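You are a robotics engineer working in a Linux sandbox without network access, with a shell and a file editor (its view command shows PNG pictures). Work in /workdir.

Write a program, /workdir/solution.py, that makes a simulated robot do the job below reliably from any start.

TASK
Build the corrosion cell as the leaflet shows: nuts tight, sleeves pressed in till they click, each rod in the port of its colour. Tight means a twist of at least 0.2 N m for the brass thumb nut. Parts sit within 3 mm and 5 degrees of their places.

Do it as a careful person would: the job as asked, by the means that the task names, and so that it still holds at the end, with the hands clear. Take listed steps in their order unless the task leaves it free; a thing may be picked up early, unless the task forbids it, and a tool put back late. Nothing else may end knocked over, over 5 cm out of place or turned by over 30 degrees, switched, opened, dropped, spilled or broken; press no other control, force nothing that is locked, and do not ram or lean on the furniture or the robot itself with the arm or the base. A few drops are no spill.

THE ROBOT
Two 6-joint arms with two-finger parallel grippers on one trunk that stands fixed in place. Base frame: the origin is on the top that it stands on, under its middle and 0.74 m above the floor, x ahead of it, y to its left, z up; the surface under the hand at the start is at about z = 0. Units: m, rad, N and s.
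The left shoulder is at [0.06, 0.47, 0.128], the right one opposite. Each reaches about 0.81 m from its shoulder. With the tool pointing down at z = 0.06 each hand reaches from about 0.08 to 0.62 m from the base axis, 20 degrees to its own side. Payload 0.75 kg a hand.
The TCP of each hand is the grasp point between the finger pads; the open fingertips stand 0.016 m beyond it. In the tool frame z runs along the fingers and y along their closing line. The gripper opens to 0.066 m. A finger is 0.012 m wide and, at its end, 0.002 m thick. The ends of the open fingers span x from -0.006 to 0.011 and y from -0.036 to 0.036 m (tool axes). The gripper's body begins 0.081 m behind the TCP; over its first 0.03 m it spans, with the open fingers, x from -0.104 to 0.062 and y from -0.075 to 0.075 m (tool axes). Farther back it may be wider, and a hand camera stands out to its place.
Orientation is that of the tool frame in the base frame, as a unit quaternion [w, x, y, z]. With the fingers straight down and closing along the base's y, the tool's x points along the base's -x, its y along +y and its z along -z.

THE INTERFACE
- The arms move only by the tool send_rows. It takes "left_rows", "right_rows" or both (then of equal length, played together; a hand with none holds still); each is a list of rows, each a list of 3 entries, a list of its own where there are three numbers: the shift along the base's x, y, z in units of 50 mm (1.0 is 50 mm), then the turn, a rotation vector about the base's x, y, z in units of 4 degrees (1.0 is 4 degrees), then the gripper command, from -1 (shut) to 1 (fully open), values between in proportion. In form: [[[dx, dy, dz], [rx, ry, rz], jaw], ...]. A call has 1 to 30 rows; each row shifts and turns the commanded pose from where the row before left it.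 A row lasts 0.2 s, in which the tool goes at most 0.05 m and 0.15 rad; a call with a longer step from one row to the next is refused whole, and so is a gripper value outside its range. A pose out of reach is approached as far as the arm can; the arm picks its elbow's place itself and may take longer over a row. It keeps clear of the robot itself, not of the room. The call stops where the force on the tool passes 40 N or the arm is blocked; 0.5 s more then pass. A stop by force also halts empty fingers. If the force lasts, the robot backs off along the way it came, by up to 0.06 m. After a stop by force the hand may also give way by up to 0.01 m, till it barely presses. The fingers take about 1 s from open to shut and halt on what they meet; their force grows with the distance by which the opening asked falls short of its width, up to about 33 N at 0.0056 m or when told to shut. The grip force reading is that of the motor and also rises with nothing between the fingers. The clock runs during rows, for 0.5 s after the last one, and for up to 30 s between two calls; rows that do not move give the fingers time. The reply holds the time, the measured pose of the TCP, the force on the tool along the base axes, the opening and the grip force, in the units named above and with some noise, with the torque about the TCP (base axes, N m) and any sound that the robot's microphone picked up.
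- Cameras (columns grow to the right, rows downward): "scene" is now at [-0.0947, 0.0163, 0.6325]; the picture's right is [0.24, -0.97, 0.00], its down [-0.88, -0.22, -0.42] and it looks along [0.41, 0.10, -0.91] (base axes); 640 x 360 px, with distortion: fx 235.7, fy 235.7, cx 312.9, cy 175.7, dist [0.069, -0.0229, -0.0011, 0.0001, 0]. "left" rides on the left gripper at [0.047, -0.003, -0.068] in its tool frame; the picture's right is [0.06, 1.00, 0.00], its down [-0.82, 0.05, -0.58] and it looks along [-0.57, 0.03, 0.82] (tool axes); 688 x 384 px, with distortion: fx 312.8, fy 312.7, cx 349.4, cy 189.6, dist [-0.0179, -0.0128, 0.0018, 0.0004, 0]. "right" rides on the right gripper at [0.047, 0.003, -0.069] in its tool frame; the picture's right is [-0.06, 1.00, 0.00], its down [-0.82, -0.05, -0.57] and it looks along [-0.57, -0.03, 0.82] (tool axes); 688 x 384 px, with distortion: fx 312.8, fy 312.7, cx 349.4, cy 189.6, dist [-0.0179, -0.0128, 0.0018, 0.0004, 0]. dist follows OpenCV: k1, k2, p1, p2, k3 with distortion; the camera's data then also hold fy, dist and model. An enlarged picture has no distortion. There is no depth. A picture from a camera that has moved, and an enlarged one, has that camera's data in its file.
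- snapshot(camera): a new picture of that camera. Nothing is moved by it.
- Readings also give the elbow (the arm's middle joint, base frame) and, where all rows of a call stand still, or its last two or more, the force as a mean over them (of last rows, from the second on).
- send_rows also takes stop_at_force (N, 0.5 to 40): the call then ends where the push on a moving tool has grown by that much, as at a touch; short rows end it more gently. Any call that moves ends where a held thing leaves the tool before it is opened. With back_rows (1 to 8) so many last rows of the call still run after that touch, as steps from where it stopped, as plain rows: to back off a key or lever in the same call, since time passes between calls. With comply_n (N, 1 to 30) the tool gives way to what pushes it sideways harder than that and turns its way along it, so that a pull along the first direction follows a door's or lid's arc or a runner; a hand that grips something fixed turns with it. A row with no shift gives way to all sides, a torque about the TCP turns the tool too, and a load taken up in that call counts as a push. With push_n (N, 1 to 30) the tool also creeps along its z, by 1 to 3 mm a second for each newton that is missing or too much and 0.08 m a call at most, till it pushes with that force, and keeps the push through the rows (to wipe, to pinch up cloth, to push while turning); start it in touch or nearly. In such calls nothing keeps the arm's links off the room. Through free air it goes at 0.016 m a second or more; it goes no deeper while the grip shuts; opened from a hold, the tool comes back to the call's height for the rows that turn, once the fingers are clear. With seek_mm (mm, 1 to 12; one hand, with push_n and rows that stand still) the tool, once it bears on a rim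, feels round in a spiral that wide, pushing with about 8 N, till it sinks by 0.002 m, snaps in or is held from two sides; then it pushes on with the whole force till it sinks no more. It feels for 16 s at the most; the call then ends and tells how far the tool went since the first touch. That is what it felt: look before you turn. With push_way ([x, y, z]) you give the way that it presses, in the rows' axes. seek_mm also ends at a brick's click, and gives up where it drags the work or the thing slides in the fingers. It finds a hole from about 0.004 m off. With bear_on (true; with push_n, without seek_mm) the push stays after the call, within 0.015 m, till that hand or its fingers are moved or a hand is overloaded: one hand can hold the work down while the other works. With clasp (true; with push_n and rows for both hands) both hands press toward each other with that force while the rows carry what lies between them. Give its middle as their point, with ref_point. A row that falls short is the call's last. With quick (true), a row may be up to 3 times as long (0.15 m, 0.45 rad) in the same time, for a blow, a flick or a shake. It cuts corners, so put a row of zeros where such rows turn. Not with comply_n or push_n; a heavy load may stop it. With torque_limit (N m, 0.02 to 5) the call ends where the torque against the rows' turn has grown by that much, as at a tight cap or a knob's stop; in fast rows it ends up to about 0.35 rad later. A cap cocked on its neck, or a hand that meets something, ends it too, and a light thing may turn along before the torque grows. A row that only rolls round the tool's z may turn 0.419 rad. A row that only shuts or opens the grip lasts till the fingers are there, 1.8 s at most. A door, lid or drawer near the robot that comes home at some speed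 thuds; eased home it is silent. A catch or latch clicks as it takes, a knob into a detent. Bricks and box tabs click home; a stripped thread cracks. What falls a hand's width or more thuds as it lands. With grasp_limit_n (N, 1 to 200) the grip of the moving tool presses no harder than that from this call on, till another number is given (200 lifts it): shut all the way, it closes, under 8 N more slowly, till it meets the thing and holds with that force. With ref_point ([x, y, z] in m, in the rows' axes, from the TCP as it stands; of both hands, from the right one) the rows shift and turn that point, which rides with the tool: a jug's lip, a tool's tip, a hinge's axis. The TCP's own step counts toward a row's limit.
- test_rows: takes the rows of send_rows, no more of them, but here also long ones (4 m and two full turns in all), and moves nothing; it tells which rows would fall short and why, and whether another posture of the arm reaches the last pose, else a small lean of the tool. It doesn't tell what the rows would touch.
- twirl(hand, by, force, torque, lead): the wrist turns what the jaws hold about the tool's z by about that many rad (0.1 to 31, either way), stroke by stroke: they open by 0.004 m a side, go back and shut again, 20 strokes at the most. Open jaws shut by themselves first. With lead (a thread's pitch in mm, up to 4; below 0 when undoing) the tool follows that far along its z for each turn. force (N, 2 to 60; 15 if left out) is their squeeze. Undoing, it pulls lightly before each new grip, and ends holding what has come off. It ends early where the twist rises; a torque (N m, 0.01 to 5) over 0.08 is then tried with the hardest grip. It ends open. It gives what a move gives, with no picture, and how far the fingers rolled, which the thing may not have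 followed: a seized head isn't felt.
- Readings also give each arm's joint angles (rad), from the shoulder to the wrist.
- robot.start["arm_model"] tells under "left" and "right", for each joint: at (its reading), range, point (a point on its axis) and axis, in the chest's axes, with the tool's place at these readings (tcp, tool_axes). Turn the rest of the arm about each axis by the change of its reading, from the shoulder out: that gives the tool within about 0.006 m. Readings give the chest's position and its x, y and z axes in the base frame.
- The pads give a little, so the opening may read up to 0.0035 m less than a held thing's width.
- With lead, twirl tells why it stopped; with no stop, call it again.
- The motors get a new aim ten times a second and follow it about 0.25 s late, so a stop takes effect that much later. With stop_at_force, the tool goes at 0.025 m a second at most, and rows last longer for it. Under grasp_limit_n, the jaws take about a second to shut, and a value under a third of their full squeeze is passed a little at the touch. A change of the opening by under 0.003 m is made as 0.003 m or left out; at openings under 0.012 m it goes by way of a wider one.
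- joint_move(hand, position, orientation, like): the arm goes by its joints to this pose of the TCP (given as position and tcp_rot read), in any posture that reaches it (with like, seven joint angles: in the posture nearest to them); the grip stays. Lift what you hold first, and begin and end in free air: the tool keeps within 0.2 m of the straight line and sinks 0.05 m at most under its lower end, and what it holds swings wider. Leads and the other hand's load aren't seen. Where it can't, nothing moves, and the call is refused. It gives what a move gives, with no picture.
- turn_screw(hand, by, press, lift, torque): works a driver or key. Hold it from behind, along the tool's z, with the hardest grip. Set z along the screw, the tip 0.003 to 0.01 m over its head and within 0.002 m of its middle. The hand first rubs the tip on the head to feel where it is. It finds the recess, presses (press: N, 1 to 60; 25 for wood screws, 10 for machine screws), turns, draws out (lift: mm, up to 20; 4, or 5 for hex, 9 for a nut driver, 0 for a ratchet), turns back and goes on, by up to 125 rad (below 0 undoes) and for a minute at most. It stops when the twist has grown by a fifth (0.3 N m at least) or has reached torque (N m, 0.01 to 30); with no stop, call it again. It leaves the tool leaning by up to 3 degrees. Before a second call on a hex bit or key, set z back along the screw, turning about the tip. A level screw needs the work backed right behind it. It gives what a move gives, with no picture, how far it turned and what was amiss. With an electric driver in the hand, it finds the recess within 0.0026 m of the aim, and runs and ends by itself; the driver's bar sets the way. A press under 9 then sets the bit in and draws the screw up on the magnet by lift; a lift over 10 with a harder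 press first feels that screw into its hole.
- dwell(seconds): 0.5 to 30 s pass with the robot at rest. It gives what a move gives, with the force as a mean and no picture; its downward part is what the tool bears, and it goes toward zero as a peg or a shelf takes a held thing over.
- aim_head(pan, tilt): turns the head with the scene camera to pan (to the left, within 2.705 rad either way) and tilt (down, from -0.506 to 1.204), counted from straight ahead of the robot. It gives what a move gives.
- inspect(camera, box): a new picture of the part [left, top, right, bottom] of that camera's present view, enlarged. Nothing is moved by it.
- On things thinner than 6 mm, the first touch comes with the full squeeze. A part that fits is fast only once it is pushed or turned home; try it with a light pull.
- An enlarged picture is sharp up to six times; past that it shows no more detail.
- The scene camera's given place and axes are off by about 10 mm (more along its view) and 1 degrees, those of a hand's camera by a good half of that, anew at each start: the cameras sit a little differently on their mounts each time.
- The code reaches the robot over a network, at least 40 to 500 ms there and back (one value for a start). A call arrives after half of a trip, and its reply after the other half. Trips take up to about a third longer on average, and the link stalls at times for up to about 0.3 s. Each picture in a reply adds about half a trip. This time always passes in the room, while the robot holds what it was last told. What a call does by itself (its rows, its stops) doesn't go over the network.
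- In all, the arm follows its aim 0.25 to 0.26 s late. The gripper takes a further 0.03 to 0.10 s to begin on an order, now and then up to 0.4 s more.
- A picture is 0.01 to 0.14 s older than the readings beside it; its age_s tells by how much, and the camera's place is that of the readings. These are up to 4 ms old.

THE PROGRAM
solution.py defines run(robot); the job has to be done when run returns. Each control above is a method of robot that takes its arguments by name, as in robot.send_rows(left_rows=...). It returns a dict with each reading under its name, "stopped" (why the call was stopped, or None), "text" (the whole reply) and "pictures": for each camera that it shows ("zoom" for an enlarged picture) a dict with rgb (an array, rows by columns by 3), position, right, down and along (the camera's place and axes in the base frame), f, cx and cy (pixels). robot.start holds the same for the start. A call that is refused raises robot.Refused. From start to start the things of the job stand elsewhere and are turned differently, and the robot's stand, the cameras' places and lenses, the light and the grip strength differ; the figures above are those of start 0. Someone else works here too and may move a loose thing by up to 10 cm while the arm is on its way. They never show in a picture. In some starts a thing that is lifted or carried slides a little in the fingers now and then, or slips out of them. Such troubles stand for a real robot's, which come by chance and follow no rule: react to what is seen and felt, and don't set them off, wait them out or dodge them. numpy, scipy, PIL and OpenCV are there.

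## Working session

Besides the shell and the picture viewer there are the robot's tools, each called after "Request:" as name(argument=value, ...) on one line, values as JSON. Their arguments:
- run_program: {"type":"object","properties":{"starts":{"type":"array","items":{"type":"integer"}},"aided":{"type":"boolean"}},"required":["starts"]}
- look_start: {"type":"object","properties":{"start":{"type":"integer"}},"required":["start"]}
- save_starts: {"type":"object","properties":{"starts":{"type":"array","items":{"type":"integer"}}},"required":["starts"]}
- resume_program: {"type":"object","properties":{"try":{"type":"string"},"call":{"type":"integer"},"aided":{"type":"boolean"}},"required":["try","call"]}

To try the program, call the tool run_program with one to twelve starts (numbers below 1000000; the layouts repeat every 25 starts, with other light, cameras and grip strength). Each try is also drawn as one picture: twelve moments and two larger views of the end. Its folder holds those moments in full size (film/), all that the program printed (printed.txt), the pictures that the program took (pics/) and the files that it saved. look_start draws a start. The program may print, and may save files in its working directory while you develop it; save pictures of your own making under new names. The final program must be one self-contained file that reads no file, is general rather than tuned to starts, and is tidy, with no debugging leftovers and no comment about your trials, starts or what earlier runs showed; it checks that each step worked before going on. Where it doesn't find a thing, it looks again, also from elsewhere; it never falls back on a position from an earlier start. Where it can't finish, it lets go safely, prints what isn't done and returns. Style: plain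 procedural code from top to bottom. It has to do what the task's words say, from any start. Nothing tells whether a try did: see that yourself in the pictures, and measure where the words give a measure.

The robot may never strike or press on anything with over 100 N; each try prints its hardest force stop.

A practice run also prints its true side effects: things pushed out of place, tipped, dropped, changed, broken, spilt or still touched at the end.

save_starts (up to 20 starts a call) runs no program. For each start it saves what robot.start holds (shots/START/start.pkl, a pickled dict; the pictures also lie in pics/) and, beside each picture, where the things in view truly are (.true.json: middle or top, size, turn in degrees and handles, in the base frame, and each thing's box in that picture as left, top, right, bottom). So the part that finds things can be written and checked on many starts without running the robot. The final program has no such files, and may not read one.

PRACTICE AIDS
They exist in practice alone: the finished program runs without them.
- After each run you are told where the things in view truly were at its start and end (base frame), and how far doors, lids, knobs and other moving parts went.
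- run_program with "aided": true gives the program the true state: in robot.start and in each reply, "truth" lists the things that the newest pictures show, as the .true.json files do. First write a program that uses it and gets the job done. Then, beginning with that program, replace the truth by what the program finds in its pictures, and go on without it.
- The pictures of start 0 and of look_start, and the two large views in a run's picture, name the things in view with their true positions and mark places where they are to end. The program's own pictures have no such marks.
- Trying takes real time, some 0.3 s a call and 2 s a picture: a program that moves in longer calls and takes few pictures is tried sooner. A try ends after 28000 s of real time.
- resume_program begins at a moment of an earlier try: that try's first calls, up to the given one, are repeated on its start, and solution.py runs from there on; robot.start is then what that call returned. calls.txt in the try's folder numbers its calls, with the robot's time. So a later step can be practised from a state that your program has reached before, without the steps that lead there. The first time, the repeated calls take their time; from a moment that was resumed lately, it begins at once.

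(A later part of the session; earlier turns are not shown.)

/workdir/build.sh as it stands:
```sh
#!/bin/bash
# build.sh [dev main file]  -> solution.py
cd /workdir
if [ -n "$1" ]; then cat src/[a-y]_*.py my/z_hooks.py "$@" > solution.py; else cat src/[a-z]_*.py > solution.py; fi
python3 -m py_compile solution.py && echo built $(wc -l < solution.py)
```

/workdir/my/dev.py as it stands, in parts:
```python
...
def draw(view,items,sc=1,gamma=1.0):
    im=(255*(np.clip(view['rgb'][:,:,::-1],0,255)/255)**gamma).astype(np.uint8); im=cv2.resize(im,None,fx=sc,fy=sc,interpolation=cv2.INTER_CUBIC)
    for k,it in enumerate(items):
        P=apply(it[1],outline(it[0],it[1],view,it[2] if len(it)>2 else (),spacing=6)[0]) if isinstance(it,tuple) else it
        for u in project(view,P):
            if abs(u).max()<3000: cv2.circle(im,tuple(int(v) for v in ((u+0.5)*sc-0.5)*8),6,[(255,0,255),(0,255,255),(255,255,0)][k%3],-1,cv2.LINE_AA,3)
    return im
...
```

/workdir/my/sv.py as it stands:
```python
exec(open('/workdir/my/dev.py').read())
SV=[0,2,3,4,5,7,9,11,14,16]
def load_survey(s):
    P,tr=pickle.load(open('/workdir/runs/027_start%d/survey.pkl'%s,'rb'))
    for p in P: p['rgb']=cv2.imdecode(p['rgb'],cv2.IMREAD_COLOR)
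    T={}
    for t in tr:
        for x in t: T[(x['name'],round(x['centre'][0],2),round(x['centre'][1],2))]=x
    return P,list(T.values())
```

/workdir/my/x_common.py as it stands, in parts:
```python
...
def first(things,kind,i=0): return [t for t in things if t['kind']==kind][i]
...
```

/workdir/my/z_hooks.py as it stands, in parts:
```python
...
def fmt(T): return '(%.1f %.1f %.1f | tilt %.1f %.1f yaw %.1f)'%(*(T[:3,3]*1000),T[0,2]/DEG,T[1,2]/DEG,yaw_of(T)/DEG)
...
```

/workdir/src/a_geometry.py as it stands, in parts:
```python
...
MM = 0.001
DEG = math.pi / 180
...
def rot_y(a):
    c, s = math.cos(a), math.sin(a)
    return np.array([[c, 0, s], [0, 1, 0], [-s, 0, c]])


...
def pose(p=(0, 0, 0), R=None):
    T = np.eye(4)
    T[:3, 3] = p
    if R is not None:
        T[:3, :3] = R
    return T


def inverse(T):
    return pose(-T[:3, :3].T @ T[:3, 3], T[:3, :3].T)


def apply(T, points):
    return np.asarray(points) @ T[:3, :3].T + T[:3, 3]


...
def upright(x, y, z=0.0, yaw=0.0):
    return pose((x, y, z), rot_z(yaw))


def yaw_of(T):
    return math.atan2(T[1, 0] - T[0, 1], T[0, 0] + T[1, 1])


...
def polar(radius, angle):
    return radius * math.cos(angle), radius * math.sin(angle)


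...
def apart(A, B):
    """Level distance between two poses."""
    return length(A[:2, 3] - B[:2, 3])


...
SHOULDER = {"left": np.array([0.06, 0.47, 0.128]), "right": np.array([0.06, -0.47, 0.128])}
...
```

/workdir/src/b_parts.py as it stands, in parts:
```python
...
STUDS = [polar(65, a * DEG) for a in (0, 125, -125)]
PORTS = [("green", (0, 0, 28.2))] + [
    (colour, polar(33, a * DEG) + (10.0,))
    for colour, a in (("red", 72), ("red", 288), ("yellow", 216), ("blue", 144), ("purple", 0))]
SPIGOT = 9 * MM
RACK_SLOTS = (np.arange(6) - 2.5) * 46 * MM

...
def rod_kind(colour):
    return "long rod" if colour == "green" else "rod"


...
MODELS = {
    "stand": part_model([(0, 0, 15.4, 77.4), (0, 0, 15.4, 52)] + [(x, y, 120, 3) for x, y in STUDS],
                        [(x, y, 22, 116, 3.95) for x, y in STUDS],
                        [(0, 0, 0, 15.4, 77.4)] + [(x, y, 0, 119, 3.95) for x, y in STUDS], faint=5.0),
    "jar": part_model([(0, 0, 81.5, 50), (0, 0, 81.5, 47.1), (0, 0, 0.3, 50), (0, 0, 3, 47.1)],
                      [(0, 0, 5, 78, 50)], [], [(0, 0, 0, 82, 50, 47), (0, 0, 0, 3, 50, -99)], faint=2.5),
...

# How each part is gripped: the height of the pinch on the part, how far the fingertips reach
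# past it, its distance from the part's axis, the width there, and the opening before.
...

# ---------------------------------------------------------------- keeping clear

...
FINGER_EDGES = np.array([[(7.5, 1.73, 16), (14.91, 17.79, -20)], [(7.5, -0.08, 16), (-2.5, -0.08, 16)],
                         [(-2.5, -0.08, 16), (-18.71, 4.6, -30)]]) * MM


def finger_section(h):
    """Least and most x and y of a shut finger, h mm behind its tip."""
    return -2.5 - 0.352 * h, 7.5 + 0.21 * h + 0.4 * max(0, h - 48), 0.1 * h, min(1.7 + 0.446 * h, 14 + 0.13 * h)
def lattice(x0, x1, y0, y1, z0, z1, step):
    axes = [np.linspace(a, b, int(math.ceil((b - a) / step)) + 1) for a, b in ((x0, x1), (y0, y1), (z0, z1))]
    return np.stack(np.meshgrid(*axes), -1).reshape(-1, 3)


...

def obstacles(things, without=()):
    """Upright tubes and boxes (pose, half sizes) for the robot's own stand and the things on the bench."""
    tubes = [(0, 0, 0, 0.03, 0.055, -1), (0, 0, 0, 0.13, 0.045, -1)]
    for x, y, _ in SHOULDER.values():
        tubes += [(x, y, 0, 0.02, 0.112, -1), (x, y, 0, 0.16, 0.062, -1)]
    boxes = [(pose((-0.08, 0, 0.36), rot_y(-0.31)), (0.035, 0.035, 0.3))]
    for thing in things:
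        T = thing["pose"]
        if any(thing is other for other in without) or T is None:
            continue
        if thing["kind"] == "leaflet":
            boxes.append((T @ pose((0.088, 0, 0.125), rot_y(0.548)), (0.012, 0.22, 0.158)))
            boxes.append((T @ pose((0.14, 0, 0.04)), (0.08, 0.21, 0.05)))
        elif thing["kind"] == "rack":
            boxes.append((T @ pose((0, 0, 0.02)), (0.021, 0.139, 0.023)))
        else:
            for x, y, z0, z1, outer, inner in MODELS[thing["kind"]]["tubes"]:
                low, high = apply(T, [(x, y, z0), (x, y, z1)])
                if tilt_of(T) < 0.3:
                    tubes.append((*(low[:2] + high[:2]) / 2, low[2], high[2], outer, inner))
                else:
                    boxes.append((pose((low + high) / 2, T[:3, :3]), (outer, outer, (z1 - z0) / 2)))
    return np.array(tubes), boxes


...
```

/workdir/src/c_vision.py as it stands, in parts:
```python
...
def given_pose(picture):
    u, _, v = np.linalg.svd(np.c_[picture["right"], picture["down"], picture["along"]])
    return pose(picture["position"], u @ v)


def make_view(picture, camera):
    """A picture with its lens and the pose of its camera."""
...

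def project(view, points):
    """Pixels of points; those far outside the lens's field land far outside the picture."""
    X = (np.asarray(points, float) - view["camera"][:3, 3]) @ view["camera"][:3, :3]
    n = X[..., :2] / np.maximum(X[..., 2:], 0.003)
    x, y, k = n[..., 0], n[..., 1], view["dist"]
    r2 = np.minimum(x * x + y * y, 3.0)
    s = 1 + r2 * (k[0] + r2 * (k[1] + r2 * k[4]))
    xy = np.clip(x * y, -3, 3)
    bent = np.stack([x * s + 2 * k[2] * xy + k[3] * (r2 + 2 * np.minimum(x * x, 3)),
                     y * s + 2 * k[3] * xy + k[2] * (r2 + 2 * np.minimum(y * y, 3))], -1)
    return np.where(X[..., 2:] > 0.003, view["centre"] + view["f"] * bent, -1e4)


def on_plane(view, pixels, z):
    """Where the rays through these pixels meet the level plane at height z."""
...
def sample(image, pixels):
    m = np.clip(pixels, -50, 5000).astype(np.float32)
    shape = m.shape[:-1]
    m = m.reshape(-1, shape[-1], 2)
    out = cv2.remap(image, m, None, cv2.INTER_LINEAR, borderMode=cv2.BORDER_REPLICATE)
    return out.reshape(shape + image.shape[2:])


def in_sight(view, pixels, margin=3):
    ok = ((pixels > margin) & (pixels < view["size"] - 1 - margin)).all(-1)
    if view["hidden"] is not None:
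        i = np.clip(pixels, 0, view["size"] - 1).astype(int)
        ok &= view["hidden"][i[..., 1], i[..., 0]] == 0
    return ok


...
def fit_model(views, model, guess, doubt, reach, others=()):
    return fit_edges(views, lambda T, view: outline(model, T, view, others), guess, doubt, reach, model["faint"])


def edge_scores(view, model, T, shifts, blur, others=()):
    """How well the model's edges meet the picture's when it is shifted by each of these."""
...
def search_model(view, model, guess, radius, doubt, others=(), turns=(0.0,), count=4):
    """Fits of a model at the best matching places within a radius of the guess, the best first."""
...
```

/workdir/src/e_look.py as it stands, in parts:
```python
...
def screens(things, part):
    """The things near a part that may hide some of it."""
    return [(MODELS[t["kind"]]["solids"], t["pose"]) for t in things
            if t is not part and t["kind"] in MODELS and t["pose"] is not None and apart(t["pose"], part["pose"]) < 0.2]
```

View /workdir/my/a.png

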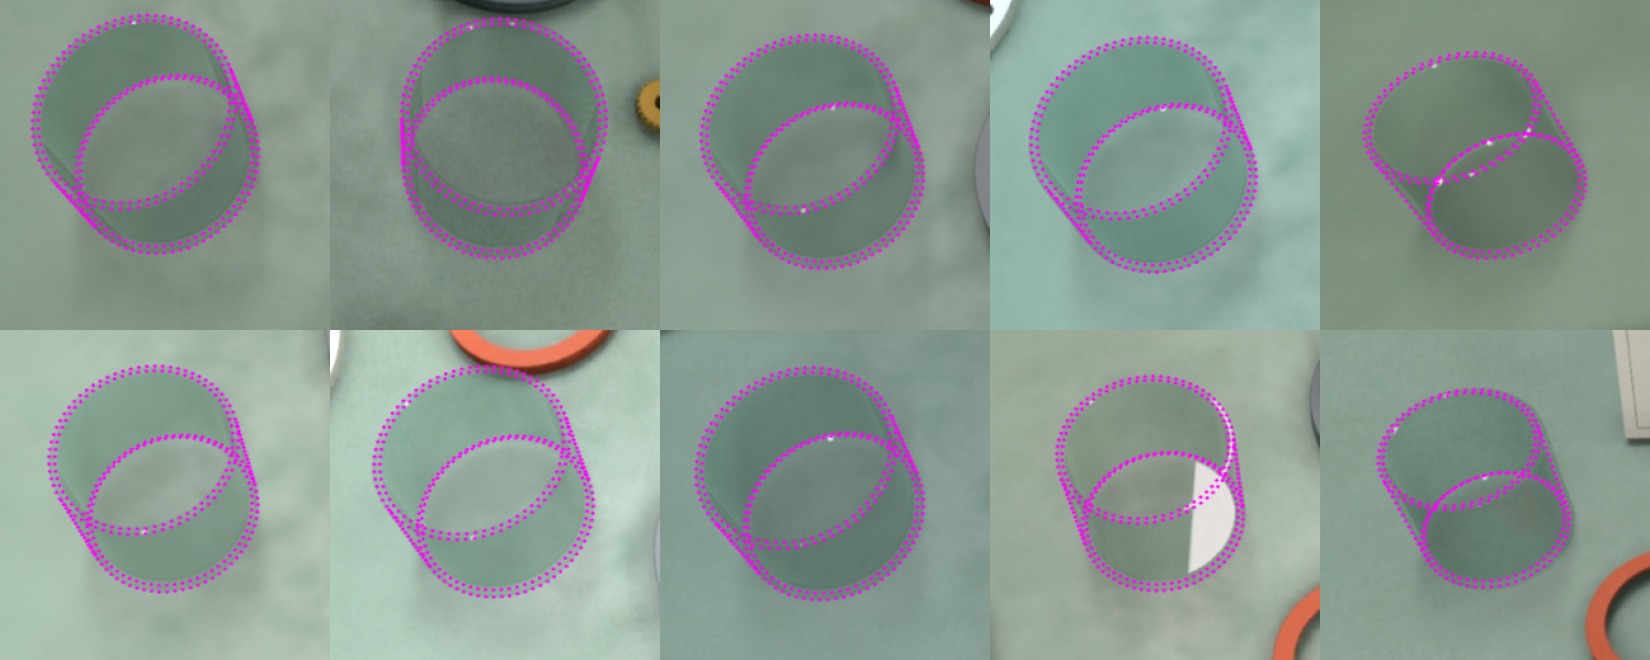

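```bash
cd /workdir && cp -r src /tmp/src_backup_1
python3 - <<'E'
s=open('/workdir/src/b_parts.py').read()
s=s.replace('''def obstacles(things, without=()):
    """Upright tubes and boxes (pose, half sizes) for the robot's own stand and the things on the bench."""
    tubes = [(0, 0, 0, 0.03, 0.055, -1), (0, 0, 0, 0.13, 0.045, -1)]
    for x, y, _ in SHOULDER.values():
        tubes += [(x, y, 0, 0.02, 0.112, -1), (x, y, 0, 0.16, 0.062, -1)]
    boxes = [(pose((-0.08, 0, 0.36), rot_y(-0.31)), (0.035, 0.035, 0.3))]
''','''def obstacles(things, without=()):
    """Upright tubes and boxes (pose, half sizes) for the robot's own stand and the things on the bench."""
    tubes, boxes = list(ROBOT_FEET), [MAST]
''')
s=s.replace('''                         [(-2.5, -0.08, 16), (-18.71, 4.6, -30)]]) * MM
''','''                         [(-2.5, -0.08, 16), (-18.71, 4.6, -30)]]) * MM
ROBOT_FEET = [(0, 0, 0, 0.03, 0.055, -1), (0, 0, 0, 0.13, 0.045, -1)] + [
    (x, y, 0, top, radius, -1) for x, y, _ in SHOULDER.values() for top, radius in ((0.02, 0.112), (0.16, 0.062))]
MAST = (pose((-0.08, 0, 0.36), rot_y(-0.31)), (0.035, 0.035, 0.3))
''')
old=s[s.index("# How each part is gripped"):s.index("# ---------------------------------------------------------------- keeping clear")]
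new='''# How each part is handled: the height of the pinch on the part, how far the fingertips reach past it,
# its distance from the part's axis, the width there, the opening before, and how far the part is lifted;
# then the heights over its seat at which it arrives, at which it enters and at which it comes to rest.
HANDLING = {
    kind: dict(zip(("height", "depth", "aside", "width", "opening", "lift", "rise", "entry", "rest"), np.array(mm) * MM))
    for kind, mm in {
        "jar": (70, 10, 48.5, 3, 24, 40, 128, 6.4, 0), "gasket": (6.5, 4, 50, 12, 26, 40, 54, 8, 0),
        "lid": (20.5, 6, 0, 28, 44, 40, 50, 26, 0), "nut": (11, 6, 0, 27, 42, 40, 52, 16, 7.5),
        "sleeve": (17, 5, 0, 21, 35, 40, 52, 9, 1), "rod": (103, 8, 0, 16, 28, 55, 101, 87, 0),
        "long rod": (121, 8, 0, 16, 28, 55, 119, 105, 0)}.items()}


def new_things():
    """Everything on the bench. A thing's pose is None till it is found, its seat till it is part of the cell."""
    kinds = ["leaflet", "rack", "stand", "jar", "gasket", "lid"] + ["nut"] * len(STUDS) + ["sleeve"] * len(PORTS)
    return ([{"kind": kind, "pose": None, "seat": np.eye(4) if kind == "stand" else None} for kind in kinds]
            + [{"kind": rod_kind(colour), "colour": colour, "pose": None, "seat": None} for colour, _ in PORTS])


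def loose(things, kind):
    """The things of a kind that are not yet part of the cell."""
    return [thing for thing in things if kind in thing["kind"] and thing["seat"] is None]


def the(things, kind):
    return next(thing for thing in things if thing["kind"] == kind)


def cell_mark(things):
    """The part by which the cell is best seen."""
    return the(things, "stand" if loose(things, "lid") else "lid")


def set_pose(things, part, T):
    """Gives a part a new pose, or None; the parts of the cell move as one."""
    part["pose"] = T
    if part["seat"] is not None:
        for thing in things:
            if thing["seat"] is not None:
                thing["pose"] = None if T is None else T @ inverse(part["seat"]) @ thing["seat"]


'''
s=s.replace(old,new)
s=s.replace('''SPIGOT = 9 * MM
RACK_SLOTS''','''JAR_SEAT, GASKET_SEAT, LID_SEAT, NUT_SEAT, ROD_SEAT = 9, 83, 94, 104, 31
SPIGOT = 9
RACK_DEPTH = 36 * MM
RACK_SLOTS''')
open('/workdir/src/b_parts.py','w').write(s)
E
cat > /workdir/src/f_find.py <<'E'
# ---------------------------------------------------------------- finding the parts in a view

BENCH = (-0.04, 0.68, -0.62, 0.64)      # the part of the bench within the arms' reach: least and most x and y
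CELL = 2 * MM                           # the pixel of a map of the bench
SURE = {"jar": 0.5, "nut": 0.55}        # the share of a model's edges that has to be met, where it is not 0.7

# Hue and its spread in degrees, least and most saturation, least and most value.
COLOURS = {
    "bench": (139, 9, 0.14, 0.3, 0.5, 1.3), "glass": (140, 22, 0.09, 0.42, 0.45, 1.3),
    "steel": (185, 29, 0.06, 0.3, 0.4, 1.15), "white": (0, 180, 0, 0.135, 0.95, 9), "black": (0, 180, 0, 0.14, 0, 0.62),
    "brass": (48, 22, 0.13, 1, 0.25, 9), "orange": (15, 8, 0.45, 1, 0.5, 9), "red": (3, 9, 0.5, 1, 0.35, 9),
    "yellow": (50, 9, 0.6, 1, 0.5, 9), "green": (131, 14, 0.45, 1, 0.3, 9), "blue": (216, 14, 0.4, 1, 0.3, 9),
    "purple": (268, 20, 0.28, 1, 0.3, 9)}

# How a part looks from above: the colours that it may show, and in mm at which height and between which radii.
SPOTS = {"stand": (["steel"], 14, 0, 77), "gasket": (["orange"], 8, 43, 57), "lid": (["white"], 10, 48, 78),
         "nut": (["brass", "white"], 10, 5, 13), "sleeve": (["black"], 14, 0, 10)}


def painted(view, colour):
    """Which pixels have a colour, with the light set such that the green bench looks as usual."""
    if "hsv" not in view:
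        few = view["rgb"][::4, ::4].reshape(-1, 3)
        green = few[(few[:, 1] > 1.08 * few[:, 0]) & (few[:, 1] > few[:, 2]) & (few[:, 1] > 45)]
        bench = np.median(green, axis=0) if len(green) > 200 else np.array([150.0, 185.0, 160.0])
        view["hsv"] = cv2.cvtColor((view["rgb"] / bench * (0.81, 1.0, 0.87)).astype(np.float32), cv2.COLOR_RGB2HSV)
    hue, spread, s0, s1, v0, v1 = COLOURS[colour]
    h, s, v = cv2.split(view["hsv"])
    return ((abs((h - hue + 180) % 360 - 180) <= spread) & (s >= s0) & (s <= s1) & (v >= v0) & (v <= v1)).astype(np.float32)


def bench_map(view, layer, z):
    """A layer of the picture laid out on the level plane at height z; zero where that is out of sight."""
    x, y = np.meshgrid(np.arange(*BENCH[:2], CELL), np.arange(*BENCH[2:], CELL))
    pixels = project(view, np.dstack([x, y, np.full(x.shape, z)]))
    return sample(layer, pixels) * in_sight(view, pixels)


def map_place(score):
    row, column = np.unravel_index(score.argmax(), score.shape)
    return np.array([BENCH[0] + column * CELL, BENCH[2] + row * CELL])


def kernel_axes(reach, yaw=0.0):
    ticks = np.arange(-int(reach / CELL), int(reach / CELL) + 1) * CELL
    x, y = np.meshgrid(ticks, ticks)
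    return x * math.cos(yaw) + y * math.sin(yaw), y * math.cos(yaw) - x * math.sin(yaw)


def mean_under(layer, kernel):
    kernel = kernel.astype(np.float32) / np.count_nonzero(kernel)
    return cv2.filter2D(layer, -1, kernel, borderType=cv2.BORDER_CONSTANT)


def colour_score(view, kind, foot):
    """A map of how well a part's colour fills its shape and not the ring round it."""
    colours, z, hole, radius = SPOTS[kind]
    r = np.hypot(*kernel_axes((1.3 * radius + 10) * MM)) / MM
    body, ring = (r >= hole) & (r <= radius), (r > 1.15 * radius + 4) & (r <= 1.3 * radius + 10)
    seen = mean_under(bench_map(view, np.ones(view["size"][::-1], np.float32), foot + z * MM), body)
    layers = [bench_map(view, painted(view, colour), foot + z * MM) for colour in colours]
    return np.max([mean_under(layer, body) / np.maximum(seen, 0.6) - mean_under(layer, ring) for layer in layers], axis=0)


def glass_score(view):
    """A map of how clearly the bench darkens inside the two rims of a jar."""
    x, y = kernel_axes(0.056)
    rim = (abs(np.hypot(x, y) - 0.05) < 0.0025) / 0.05
    shade, score = np.log(cv2.GaussianBlur(view["rgb"][..., 0], (0, 0), 1) + 10), 0
    for z in (0.001, 0.081):
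        level = cv2.GaussianBlur(bench_map(view, shade, z), (0, 0), 0.8)
        dx, dy = (cv2.Sobel(level, cv2.CV_32F, *d) / 8 for d in ((1, 0), (0, 1)))
        weight = cv2.erode(bench_map(view, painted(view, "glass"), z), np.ones((5, 5))) / np.hypot(np.hypot(dx, dy), 0.012)
        score = score + (mean_under(dx * weight, x * rim) + mean_under(dy * weight, y * rim)) / 2
    return score


def spots(view, kind, count, foot):
    """The places where a part of this kind may stand, the clearest first."""
    score, places = glass_score(view) if kind == "jar" else colour_score(view, kind, foot), []
    while len(places) < count and score.max() > 0.2:
        places.append(map_place(score))
        row, column = np.unravel_index(score.argmax(), score.shape)
        cv2.circle(score, (int(column), int(row)), int(1.3 * MODELS[kind]["radius"] / CELL), 0, -1)
    return places


def likely_turns(view, kind, T):
    """How a keyed part may be turned: the lid by the colours of its ports, the stand by its studs."""
    turns = np.arange(120) * 3 * DEG
    poses = [T @ upright(0, 0, 0, turn) for turn in turns]
    if kind == "lid":
        ring = np.array([polar(11, a) + (0,) for a in np.arange(8) * math.pi / 4])
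        scores = sum(sample(painted(view, colour), project(view, [apply(P, (port + ring) * MM) for P in poses])).sum(1)
                     for colour, port in PORTS[1:])
        return [turns[np.convolve(np.tile(scores, 3), np.hanning(7), "same")[120:240].argmax()]]
    studs = dict(MODELS[kind], rims=MODELS[kind]["rims"][2:])
    scores = np.array([edge_scores(view, studs, P, np.zeros((1, 3)), 1.5)[0] for P in poses])
    best = turns[scores.argmax()]
    return [best + a * DEG for a in (0, 110, 125, -110, -125)]


def fit_part(view, kind, guess, radius, lean, others=()):
    """Fits a standing part within a radius of a guess, however it is turned. Returns pose, share and covariance."""
    model, keyed = MODELS[kind], kind in KEYED
    doubt = [0.004, 0.004, 0.3 * lean, lean, lean, 0.05 if keyed else 0]
    plain = dict(model, rims=model["rims"][:2], flanks=[]) if keyed else model
    fit = search_model(view, plain, guess, radius, doubt, others)[0]
    if not keyed:
        return fit
    fits = [fit_model([view], model, fit[0] @ upright(0, 0, 0, turn), doubt, 0.004, others)
            for turn in likely_turns(view, kind, fit[0])]
    return max(fits, key=lambda fit: fit[1])


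def find_parts(view, kind, count, things, foot=0.0):
    """Poses of standing parts of one kind, other than those known, the surest first."""
    model, found = MODELS[kind], []
    known = [thing["pose"] for thing in things if thing["kind"] == kind and thing["pose"] is not None]
    for place in spots(view, kind, count + 6, foot):
        guess = upright(*place, foot)
        T, share, _ = fit_part(view, kind, guess, 0.006 + 0.25 * model["radius"], 0.025, screens(things, {"pose": guess}))
        note('  spot',kind,place*1e3,fmt(T),'%.2f'%share)
        middle = on_plane(view, project(view, apply(T, (0, 0, model["middle"]))), foot + model["middle"])[0]
        T = upright(*middle[:2], foot, yaw_of(T))
        if share > SURE.get(kind, 0.7) and all(apart(T, other) > 1.5 * model["radius"] for other in known):
            found.append((share, T))
            known.append(T)
        if sum(share > SURE.get(kind, 0.7) + 0.15 for share, _ in found) >= count:
            break
    return [T for _, T in sorted(found, key=lambda entry: -entry[0])[:count]]


def best_placing(score_of, yaws, least):
    scores = [(score.max(), map_place(score), yaw) for yaw in yaws for score in [score_of(yaw)]]
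    best, place, yaw = max(scores, key=lambda entry: entry[0])
    note('  placing',place*1e3,yaw/DEG,'%.2f'%best)
    return upright(*place, 0, yaw) if best > least else None


def find_leaflet(view):
    """The middle of the leaflet's lower edge; its x points behind the leaflet."""
    paper, bench = (bench_map(view, painted(view, colour), 0.0) for colour in ("white", "bench"))

    def score_of(yaw):
        x, y = kernel_axes(0.26, yaw)
        sheet = (x > 0) & (x < 0.03) & (abs(y) < 0.215)
        return mean_under(paper - bench, sheet) - mean_under(paper, (abs(x) < 0.03) & (abs(y) < 0.255) & ~sheet)

    return best_placing(score_of, np.arange(-15, 16) * 2 * DEG, 0.15)


def cap_map(view, colour):
    """Where a rod with a cap of this colour seems to stand in the rack."""
    layer = bench_map(view, painted(view, colour), HANDLING[rod_kind(colour)]["height"] + 0.005)
    return mean_under(layer, np.hypot(*kernel_axes(0.01)) < 0.009)


def find_rack(view):
    """The rack's pose, from its dark body and the row of caps above it."""
    caps = np.max([cap_map(view, colour) for colour in {colour for colour, _ in PORTS}], axis=0)
    dark = bench_map(view, painted(view, "black"), 0.04)

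    def score_of(yaw):
        x, y = kernel_axes(0.17, yaw)
        slots = np.min([np.hypot(x, y - slot) for slot in RACK_SLOTS], axis=0) < 0.004
        body, ends = (abs(x) < 0.02) & (abs(y) < 0.138), (abs(x) < 0.02) & (abs(abs(y) - 0.155) < 0.01)
        return mean_under(caps, slots) + mean_under(dark, body) - 0.5 * mean_under(dark, ends)

    return best_placing(score_of, np.arange(-45, 45) * 2 * DEG, 0.7)


def find_rods(view, rack, rods):
    """Gives those of the rods whose colour shows above a slot of the rack their pose."""
    places = apply(rack, [(0, slot, 0.042 - RACK_DEPTH) for slot in RACK_SLOTS])
    cells = ((places[:, :2] - (BENCH[0], BENCH[2])) / CELL)[None]
    match = np.array([sample(cv2.dilate(cap_map(view, rod["colour"]), np.ones((9, 9))), cells)[0] for rod in rods])
    note('  rods',match.max(1))
    for i, j in zip(*linear_sum_assignment(-match)):
        if match[i, j] > 0.3:
            rods[i]["pose"] = pose(places[j])


def tube_points(tubes):
    return [[np.add((x, y), polar(radius + MM, a)).tolist() + [z] for a in np.arange(16) * math.pi / 8 for z in (z0, z1)]
            for x, y, z0, z1, radius, _ in tubes]


def hiding(view, things):
    """The view with the robot's feet and these things blanked out, but for what shows through the jar."""
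    shapes = tube_points(ROBOT_FEET)
    for thing in things:
        T, kind = thing["pose"], thing["kind"]
        if T is None or kind == "jar":
            continue
        if kind == "leaflet":
            shapes.append(apply(T, [(x, y, z) for x, z in ((0, 0), (0.17, 0.27)) for y in (-0.22, 0.22)]))
        elif kind == "rack":
            shapes.append(apply(T, lattice(-0.021, 0.021, -0.14, 0.14, 0, 0.043, 1)))
        else:
            shapes += [apply(T, points) for points in tube_points(MODELS[kind]["tubes"])]
    hidden = np.zeros(view["size"][::-1], np.uint8) if view["hidden"] is None else view["hidden"].copy()
    for points in shapes:
        pixels = project(view, points)
        pixels = np.clip(pixels[pixels[:, 0] > -1e4], -4000, 6000)
        if len(pixels) > 2:
            cv2.fillConvexPoly(hidden, cv2.convexHull(pixels.astype(np.int32)), 1)
    return dict(view, hidden=hidden)


def take_stock(things, view):
    """Looks in a view for the things that have no pose, the large ones first."""
    leaflet, rack, mark = the(things, "leaflet"), the(things, "rack"), cell_mark(things)
    if leaflet["pose"] is None:
        leaflet["pose"] = find_leaflet(view)
    for kind in ("lid", "cell", "gasket", "rod", "jar", "nut", "sleeve"):
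        lost = [thing for thing in ([mark] if kind == "cell" else loose(things, kind)) if thing["pose"] is None]
        if lost and kind == "rod":
            before_leaflet = hiding(view, [thing for thing in things if thing["kind"] in ("stand", "lid")])
            rack["pose"] = find_rack(before_leaflet) if rack["pose"] is None else rack["pose"]
            if rack["pose"] is not None:
                find_rods(before_leaflet, rack["pose"], loose(things, "rod"))
        elif lost:
            foot = mark["seat"][2, 3] if kind == "cell" else 0.0
            for thing, T in zip(lost, find_parts(hiding(view, things), lost[0]["kind"], len(lost), things, foot)):
                set_pose(things, thing, T)
E
cd /workdir && sed -i 's/^SPIGOT = 9$/SPIGOT = 9\nKEYED = ("stand", "lid")/' src/b_parts.py && python3 - <<'E'
s=open('/workdir/src/c_vision.py').read()
s=s.replace('''def project(view, points):''','''def mosaic(tiles, camera, f=950.0):
    """One view made of enlarged pictures that were taken from the same place."""
    corners = np.array([(np.array(c) - (t["cx"], t["cy"])) / t["f"] * f for t in tiles
                        for c in ((0, 0), t["rgb"].shape[1::-1])])
    centre, size = -corners.min(0), np.ptp(corners, axis=0).astype(int)
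    total = np.zeros((size[1], size[0], 4), np.float32)
    for t in tiles:
        s = f / t["f"]
        M = np.array([[s, 0, centre[0] - s * t["cx"]], [0, s, centre[1] - s * t["cy"]]])
        layers = np.dstack([t["rgb"], np.ones(t["rgb"].shape[:2])]).astype(np.float32)
        tile = cv2.warpAffine(layers, M, tuple(size.tolist()))
        both = (tile[..., 3] > 0.99) & (total[..., 3] > 0.99)
        if both.any():
            tile[..., :3] *= (total[both][:, :3] / total[both][:, 3:]).mean(0) / tile[both][:, :3].mean(0)
        total += tile
    picture = {"rgb": total[..., :3] / np.maximum(total[..., 3:], 1e-3), "f": f, "cx": centre[0], "cy": centre[1]}
    return dict(make_view(picture, camera), hidden=(total[..., 3] < 0.5).astype(np.uint8))


def project(view, points):''')
open('/workdir/src/c_vision.py','w').write(s)
E
cat > my/t13.py <<'E'
exec(open('/workdir/my/sv.py').read())
import time
V='-v' in sys.argv
def note(*a):
    if V: print(*a)
ims=[]
for s in [int(a) for a in sys.argv[1:] if a.isdigit()] or SV:
    P,T=load_survey(s); v=mosaic(P[1:],given_pose(P[0])); t0=time.time(); painted(v,'white')
    things=new_things(); take_stock(things,v)
    rods=[t for t in things if 'colour' in t and t['pose'] is not None]
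    print(s,'%.1fs'%(time.time()-t0),''.join(t['colour'][0] for t in sorted(rods,key=lambda r:-r['pose'][1,3])),'missing',[t['kind'] for t in things if t['pose'] is None])
    pickle.dump(things,open('/workdir/runs/027_start%d/things.pkl'%s,'wb'))
    w=hiding(v,things[:2]); im=draw(v,[(MODELS[t['kind']],t['pose']) for t in things if t['kind'] in MODELS and t['pose'] is not None]); im[w['hidden']>0]//=2
    ims.append(im[:760,330:1800])
sheet(ims,2,size=(800,414))
E
python3 my/t13.py -v > /tmp/t13.txt; grep -v spot /tmp/t13.txt | cut -c1-140; grep spot /tmp/t13.txt | awk '{print $2,$NF}' | sort | awk '{a[$1]=a[$1]" "$2} END{for(k in a) print k,a[k]}'
```

```text
  placing [474.  36.] 0.0 0.70
  placing [ 386. -258.] 0.0 1.80
  rods [0.89 0.91 0.91 0.9  0.91 0.87]
0 21.5s rybgrp missing []
  placing [470. -42.] 0.0 0.66
  placing [ 376. -288.] -2.0 1.76
  rods [0.89 0.88 0.88 0.88 0.88 0.85]
2 22.6s rybgrp missing ['sleeve']
  placing [448.   8.] 0.0 0.74
  placing [ 350. -292.] -2.0 1.79
  rods [0.89 0.89 0.89 0.87 0.91 0.86]
3 21.6s rybgrp missing []
  placing [468.  88.] 0.0 0.59
  placing [ 388. -166.] 0.0 1.78
  rods [0.9  0.91 0.91 0.89 0.93 0.85]
4 14.2s rybgrp missing ['sleeve']
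  placing [444.  28.] 0.0 0.70
  placing [ 366. -224.] 0.0 1.76
  rods [0.87 0.88 0.88 0.87 0.89 0.85]
5 17.0s rybgrp missing []
  placing [522. -12.] 0.0 0.69
  placing [ 450. -316.] -2.0 1.79
  rods [0.88 0.91 0.91 0.89 0.91 0.86]
7 16.8s rybgrp missing []
  placing [464.  14.] 0.0 0.69
  placing [ 352. -284.] 0.0 1.80
  rods [0.9  0.9  0.9  0.88 0.91 0.86]
9 20.7s rybgrp missing []
  placing [466.  34.] 0.0 0.74
  placing [ 386. -254.] 4.0 1.68
  rods [0.87 0.9  0.9  0.88 0.89 0.84]
11 20.9s rybgrp missing []
  placing [504.  58.] 2.0 0.75
  placing [ 426. -314.] 0.0 1.79
  rods [0.89 0.9  0.9  0.89 0.9  0.87]
14 19.6s rybgrp missing []
  placing [552. -10.] 0.0 0.73
  placing [ 456. -324.] -8.0 1.82
  rods [0.91 0.91 0.91 0.91 0.92 0.88]
16 18.7s rybgrp missing []
jar  0.09 0.09 0.10 0.13 0.14 0.19 0.21 0.24 0.25 0.27 0.28 0.31 0.32 0.35 0.37 0.37 0.41 0.44 0.46 0.47 0.51 0.55 0.56 0.56 0.56 0.59 0.61 0.62 0.63 0.64 0.65 0.65 0.65 0.68 0.68 0.69 0.72 0.77 0.88
stand  0.92 0.92 0.93 0.93 0.94 0.94 0.95 0.96 0.97 0.98
nut  0.07 0.08 0.10 0.11 0.11 0.12 0.12 0.12 0.12 0.13 0.14 0.21 0.29 0.33 0.33 0.35 0.37 0.37 0.61 0.66 0.71 0.73 0.74 0.74 0.75 0.75 0.76 0.79 0.79 0.81 0.81 0.81 0.82 0.82 0.83 0.83 0.85 0.85 0.86 0.86 0.87 0.87 0.88 0.88 0.89 0.89 0.93 0.94
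lid  1.00 1.00 1.00 1.00 1.00 1.00 1.00 1.00 1.00 1.00
gasket  0.99 1.00 1.00 1.00 1.00 1.00 1.00 1.00 1.00 1.00
sleeve  0.00 0.11 0.12 0.13 0.14 0.15 0.17 0.17 0.17 0.18 0.21 0.23 0.26 0.27 0.29 0.30 0.30 0.32 0.33 0.37 0.38 0.39 0.40 0.41 0.44 0.44 0.50 0.55 0.60 0.90 0.91 0.92 0.92 0.93 0.94 0.94 0.94 0.94 0.94 0.95 0.95 0.95 0.95 0.95 0.95 0.96 0.96 0.96 0.96 0.96 0.96 0.96 0.96 0.96 0.96 0.96 0.96 0.96 0.96 0.96 0.96 0.96 0.96 0.96 0.96 0.97 0.97 0.97 0.97 0.97 0.97 0.97 0.97 0.97 0.97 0.97 0.97 0.97 0.97 0.97 0.97 0.97 0.97 0.98 0.99 0.99 0.99
```

```bash
cd /workdir && grep -E "spot jar|^[0-9]" /tmp/t13.txt | awk '$NF>0.45 || /missing/' | cut -c1-120
```

```text
  spot jar [114. 136.] (133.4 146.3 -9.6 | tilt -0.09 0.99 yaw 0.00) 0.65
0 21.5s rybgrp missing []
  spot jar [116. -40.] (131.6 -42.1 -4.6 | tilt -0.64 -0.06 yaw -0.00) 0.69
2 22.6s rybgrp missing ['sleeve']
  spot jar [178. 170.] (185.4 174.7 0.1 | tilt 0.02 -0.06 yaw -0.00) 0.62
  spot jar [160. -18.] (162.5 -9.7 -0.4 | tilt 0.09 0.65 yaw -0.00) 0.56
  spot jar [158.  48.] (169.8 34.2 0.5 | tilt -0.04 -0.45 yaw -0.00) 0.77
3 21.6s rybgrp missing []
  spot jar [168. 184.] (176.1 188.5 -1.5 | tilt -0.14 -0.93 yaw -0.00) 0.68
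4 14.2s rybgrp missing ['sleeve']
  spot jar [368. 380.] (376.3 386.8 -2.3 | tilt -0.21 -0.87 yaw -0.00) 0.68
5 17.0s rybgrp missing []
  spot jar [204. 134.] (215.8 139.1 -4.1 | tilt -1.79 0.23 yaw 0.00) 0.63
7 16.8s rybgrp missing []
  spot jar [196. 172.] (203.9 176.3 0.5 | tilt -0.24 0.10 yaw -0.00) 0.59
  spot jar [ 308. -262.] (304.8 -256.6 1.4 | tilt 0.71 -0.43 yaw 0.00) 0.47
  spot jar [146.  46.] (159.1 29.1 -0.1 | tilt 0.05 -0.70 yaw 0.00) 0.88
9 20.7s rybgrp missing []
  spot jar [170. 200.] (178.5 208.2 -4.6 | tilt -0.58 -1.37 yaw 0.00) 0.65
  spot jar [ 8. 28.] (4.8 10.6 0.7 | tilt 0.88 -0.95 yaw 0.00) 0.56
  spot jar [222.  38.] (229.8 26.2 -0.5 | tilt -0.12 -0.34 yaw -0.00) 0.72
11 20.9s rybgrp missing []
  spot jar [294. 110.] (305.4 112.9 -4.9 | tilt -0.70 -0.30 yaw -0.00) 0.65
  spot jar [194. 240.] (186.8 250.4 -2.4 | tilt -0.48 0.19 yaw -0.00) 0.61
14 19.6s rybgrp missing []
  spot jar [458. 276.] (462.2 280.2 3.0 | tilt -2.19 -0.42 yaw -0.00) 0.64
  spot jar [44.  8.] (32.2 4.0 0.3 | tilt -1.58 1.25 yaw 0.00) 0.55
  spot jar [ 464. -218.] (471.3 -229.9 -1.3 | tilt -0.05 -0.04 yaw -0.00) 0.56
  spot jar [350.  -4.] (358.7 -17.5 -0.7 | tilt -0.13 -0.01 yaw 0.00) 0.51
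  spot jar [554. 324.] (553.3 316.5 -0.5 | tilt 0.33 -0.40 yaw -0.00) 0.46
16 18.7s rybgrp missing []
```

View /workdir/my/a.png

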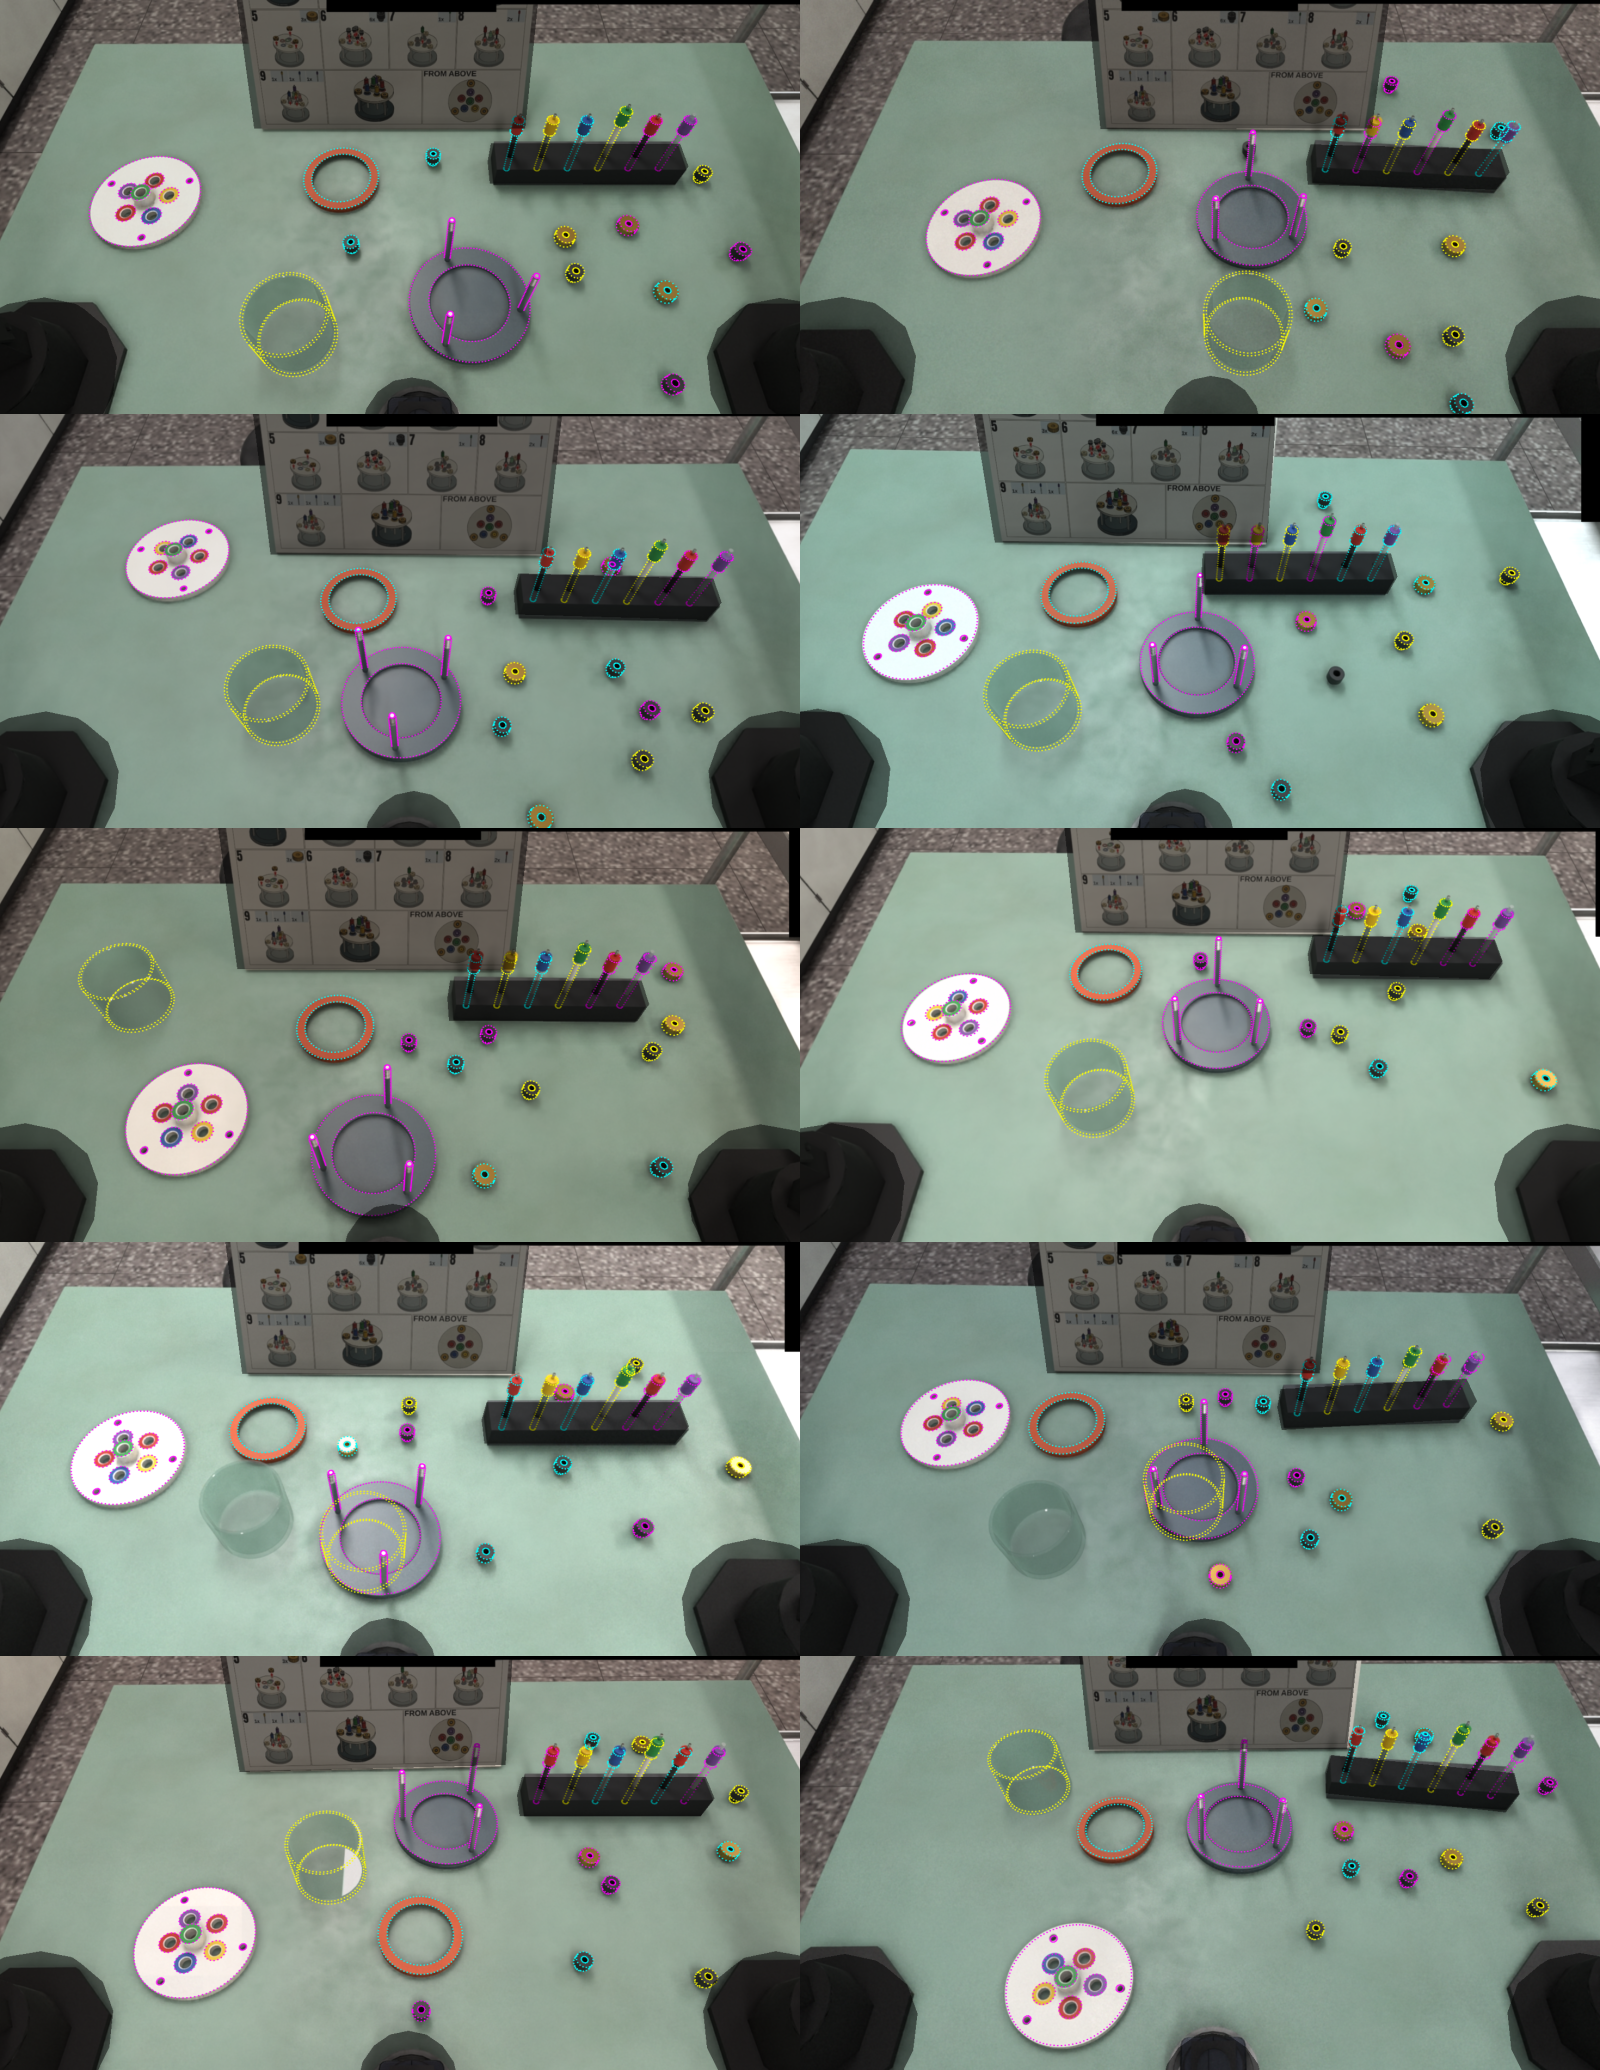

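```bash
cd /workdir && awk '/^3 /{f=1} f&&/spot sleeve/{print} /^4 /{exit}' /tmp/t13.txt | cut -c1-120
```

```text
  spot sleeve [ 396. -496.] (392.6 -492.4 -2.8 | tilt -0.07 -0.30 yaw 0.00) 0.99
  spot sleeve [ 558. -236.] (550.4 -233.6 -0.2 | tilt -0.03 -0.21 yaw -0.00) 0.99
  spot sleeve [   8. -578.] (6.6 -569.7 -0.7 | tilt -0.04 0.00 yaw -0.00) 0.40
  spot sleeve [-26. 560.] (-19.9 554.6 -0.5 | tilt -0.02 -0.00 yaw 0.00) 0.15
  spot sleeve [ 282. -308.] (276.7 -304.0 1.2 | tilt -0.09 -0.24 yaw -0.00) 0.96
  spot sleeve [-36. 540.] (-32.2 535.9 -0.5 | tilt -0.01 -0.01 yaw 0.00) 0.00
  spot sleeve [162. 528.] (164.4 523.7 0.7 | tilt 0.07 -0.02 yaw -0.00) 0.21
  spot sleeve [134. -64.] (130.8 -62.5 -0.1 | tilt 0.16 -0.05 yaw 0.00) 0.96
  spot sleeve [ -32. -574.] (-27.6 -580.9 0.5 | tilt 0.01 0.03 yaw -0.00) 0.30
  spot sleeve [ -32. -606.] (-32.6 -610.5 -3.2 | tilt 0.03 0.02 yaw 0.00) 0.27
  spot sleeve [  76. -114.] (73.7 -112.6 0.6 | tilt 0.04 -0.14 yaw 0.00) 0.91
  spot sleeve [186. 626.] (182.5 632.3 1.0 | tilt -0.03 0.05 yaw 0.00) 0.44
```

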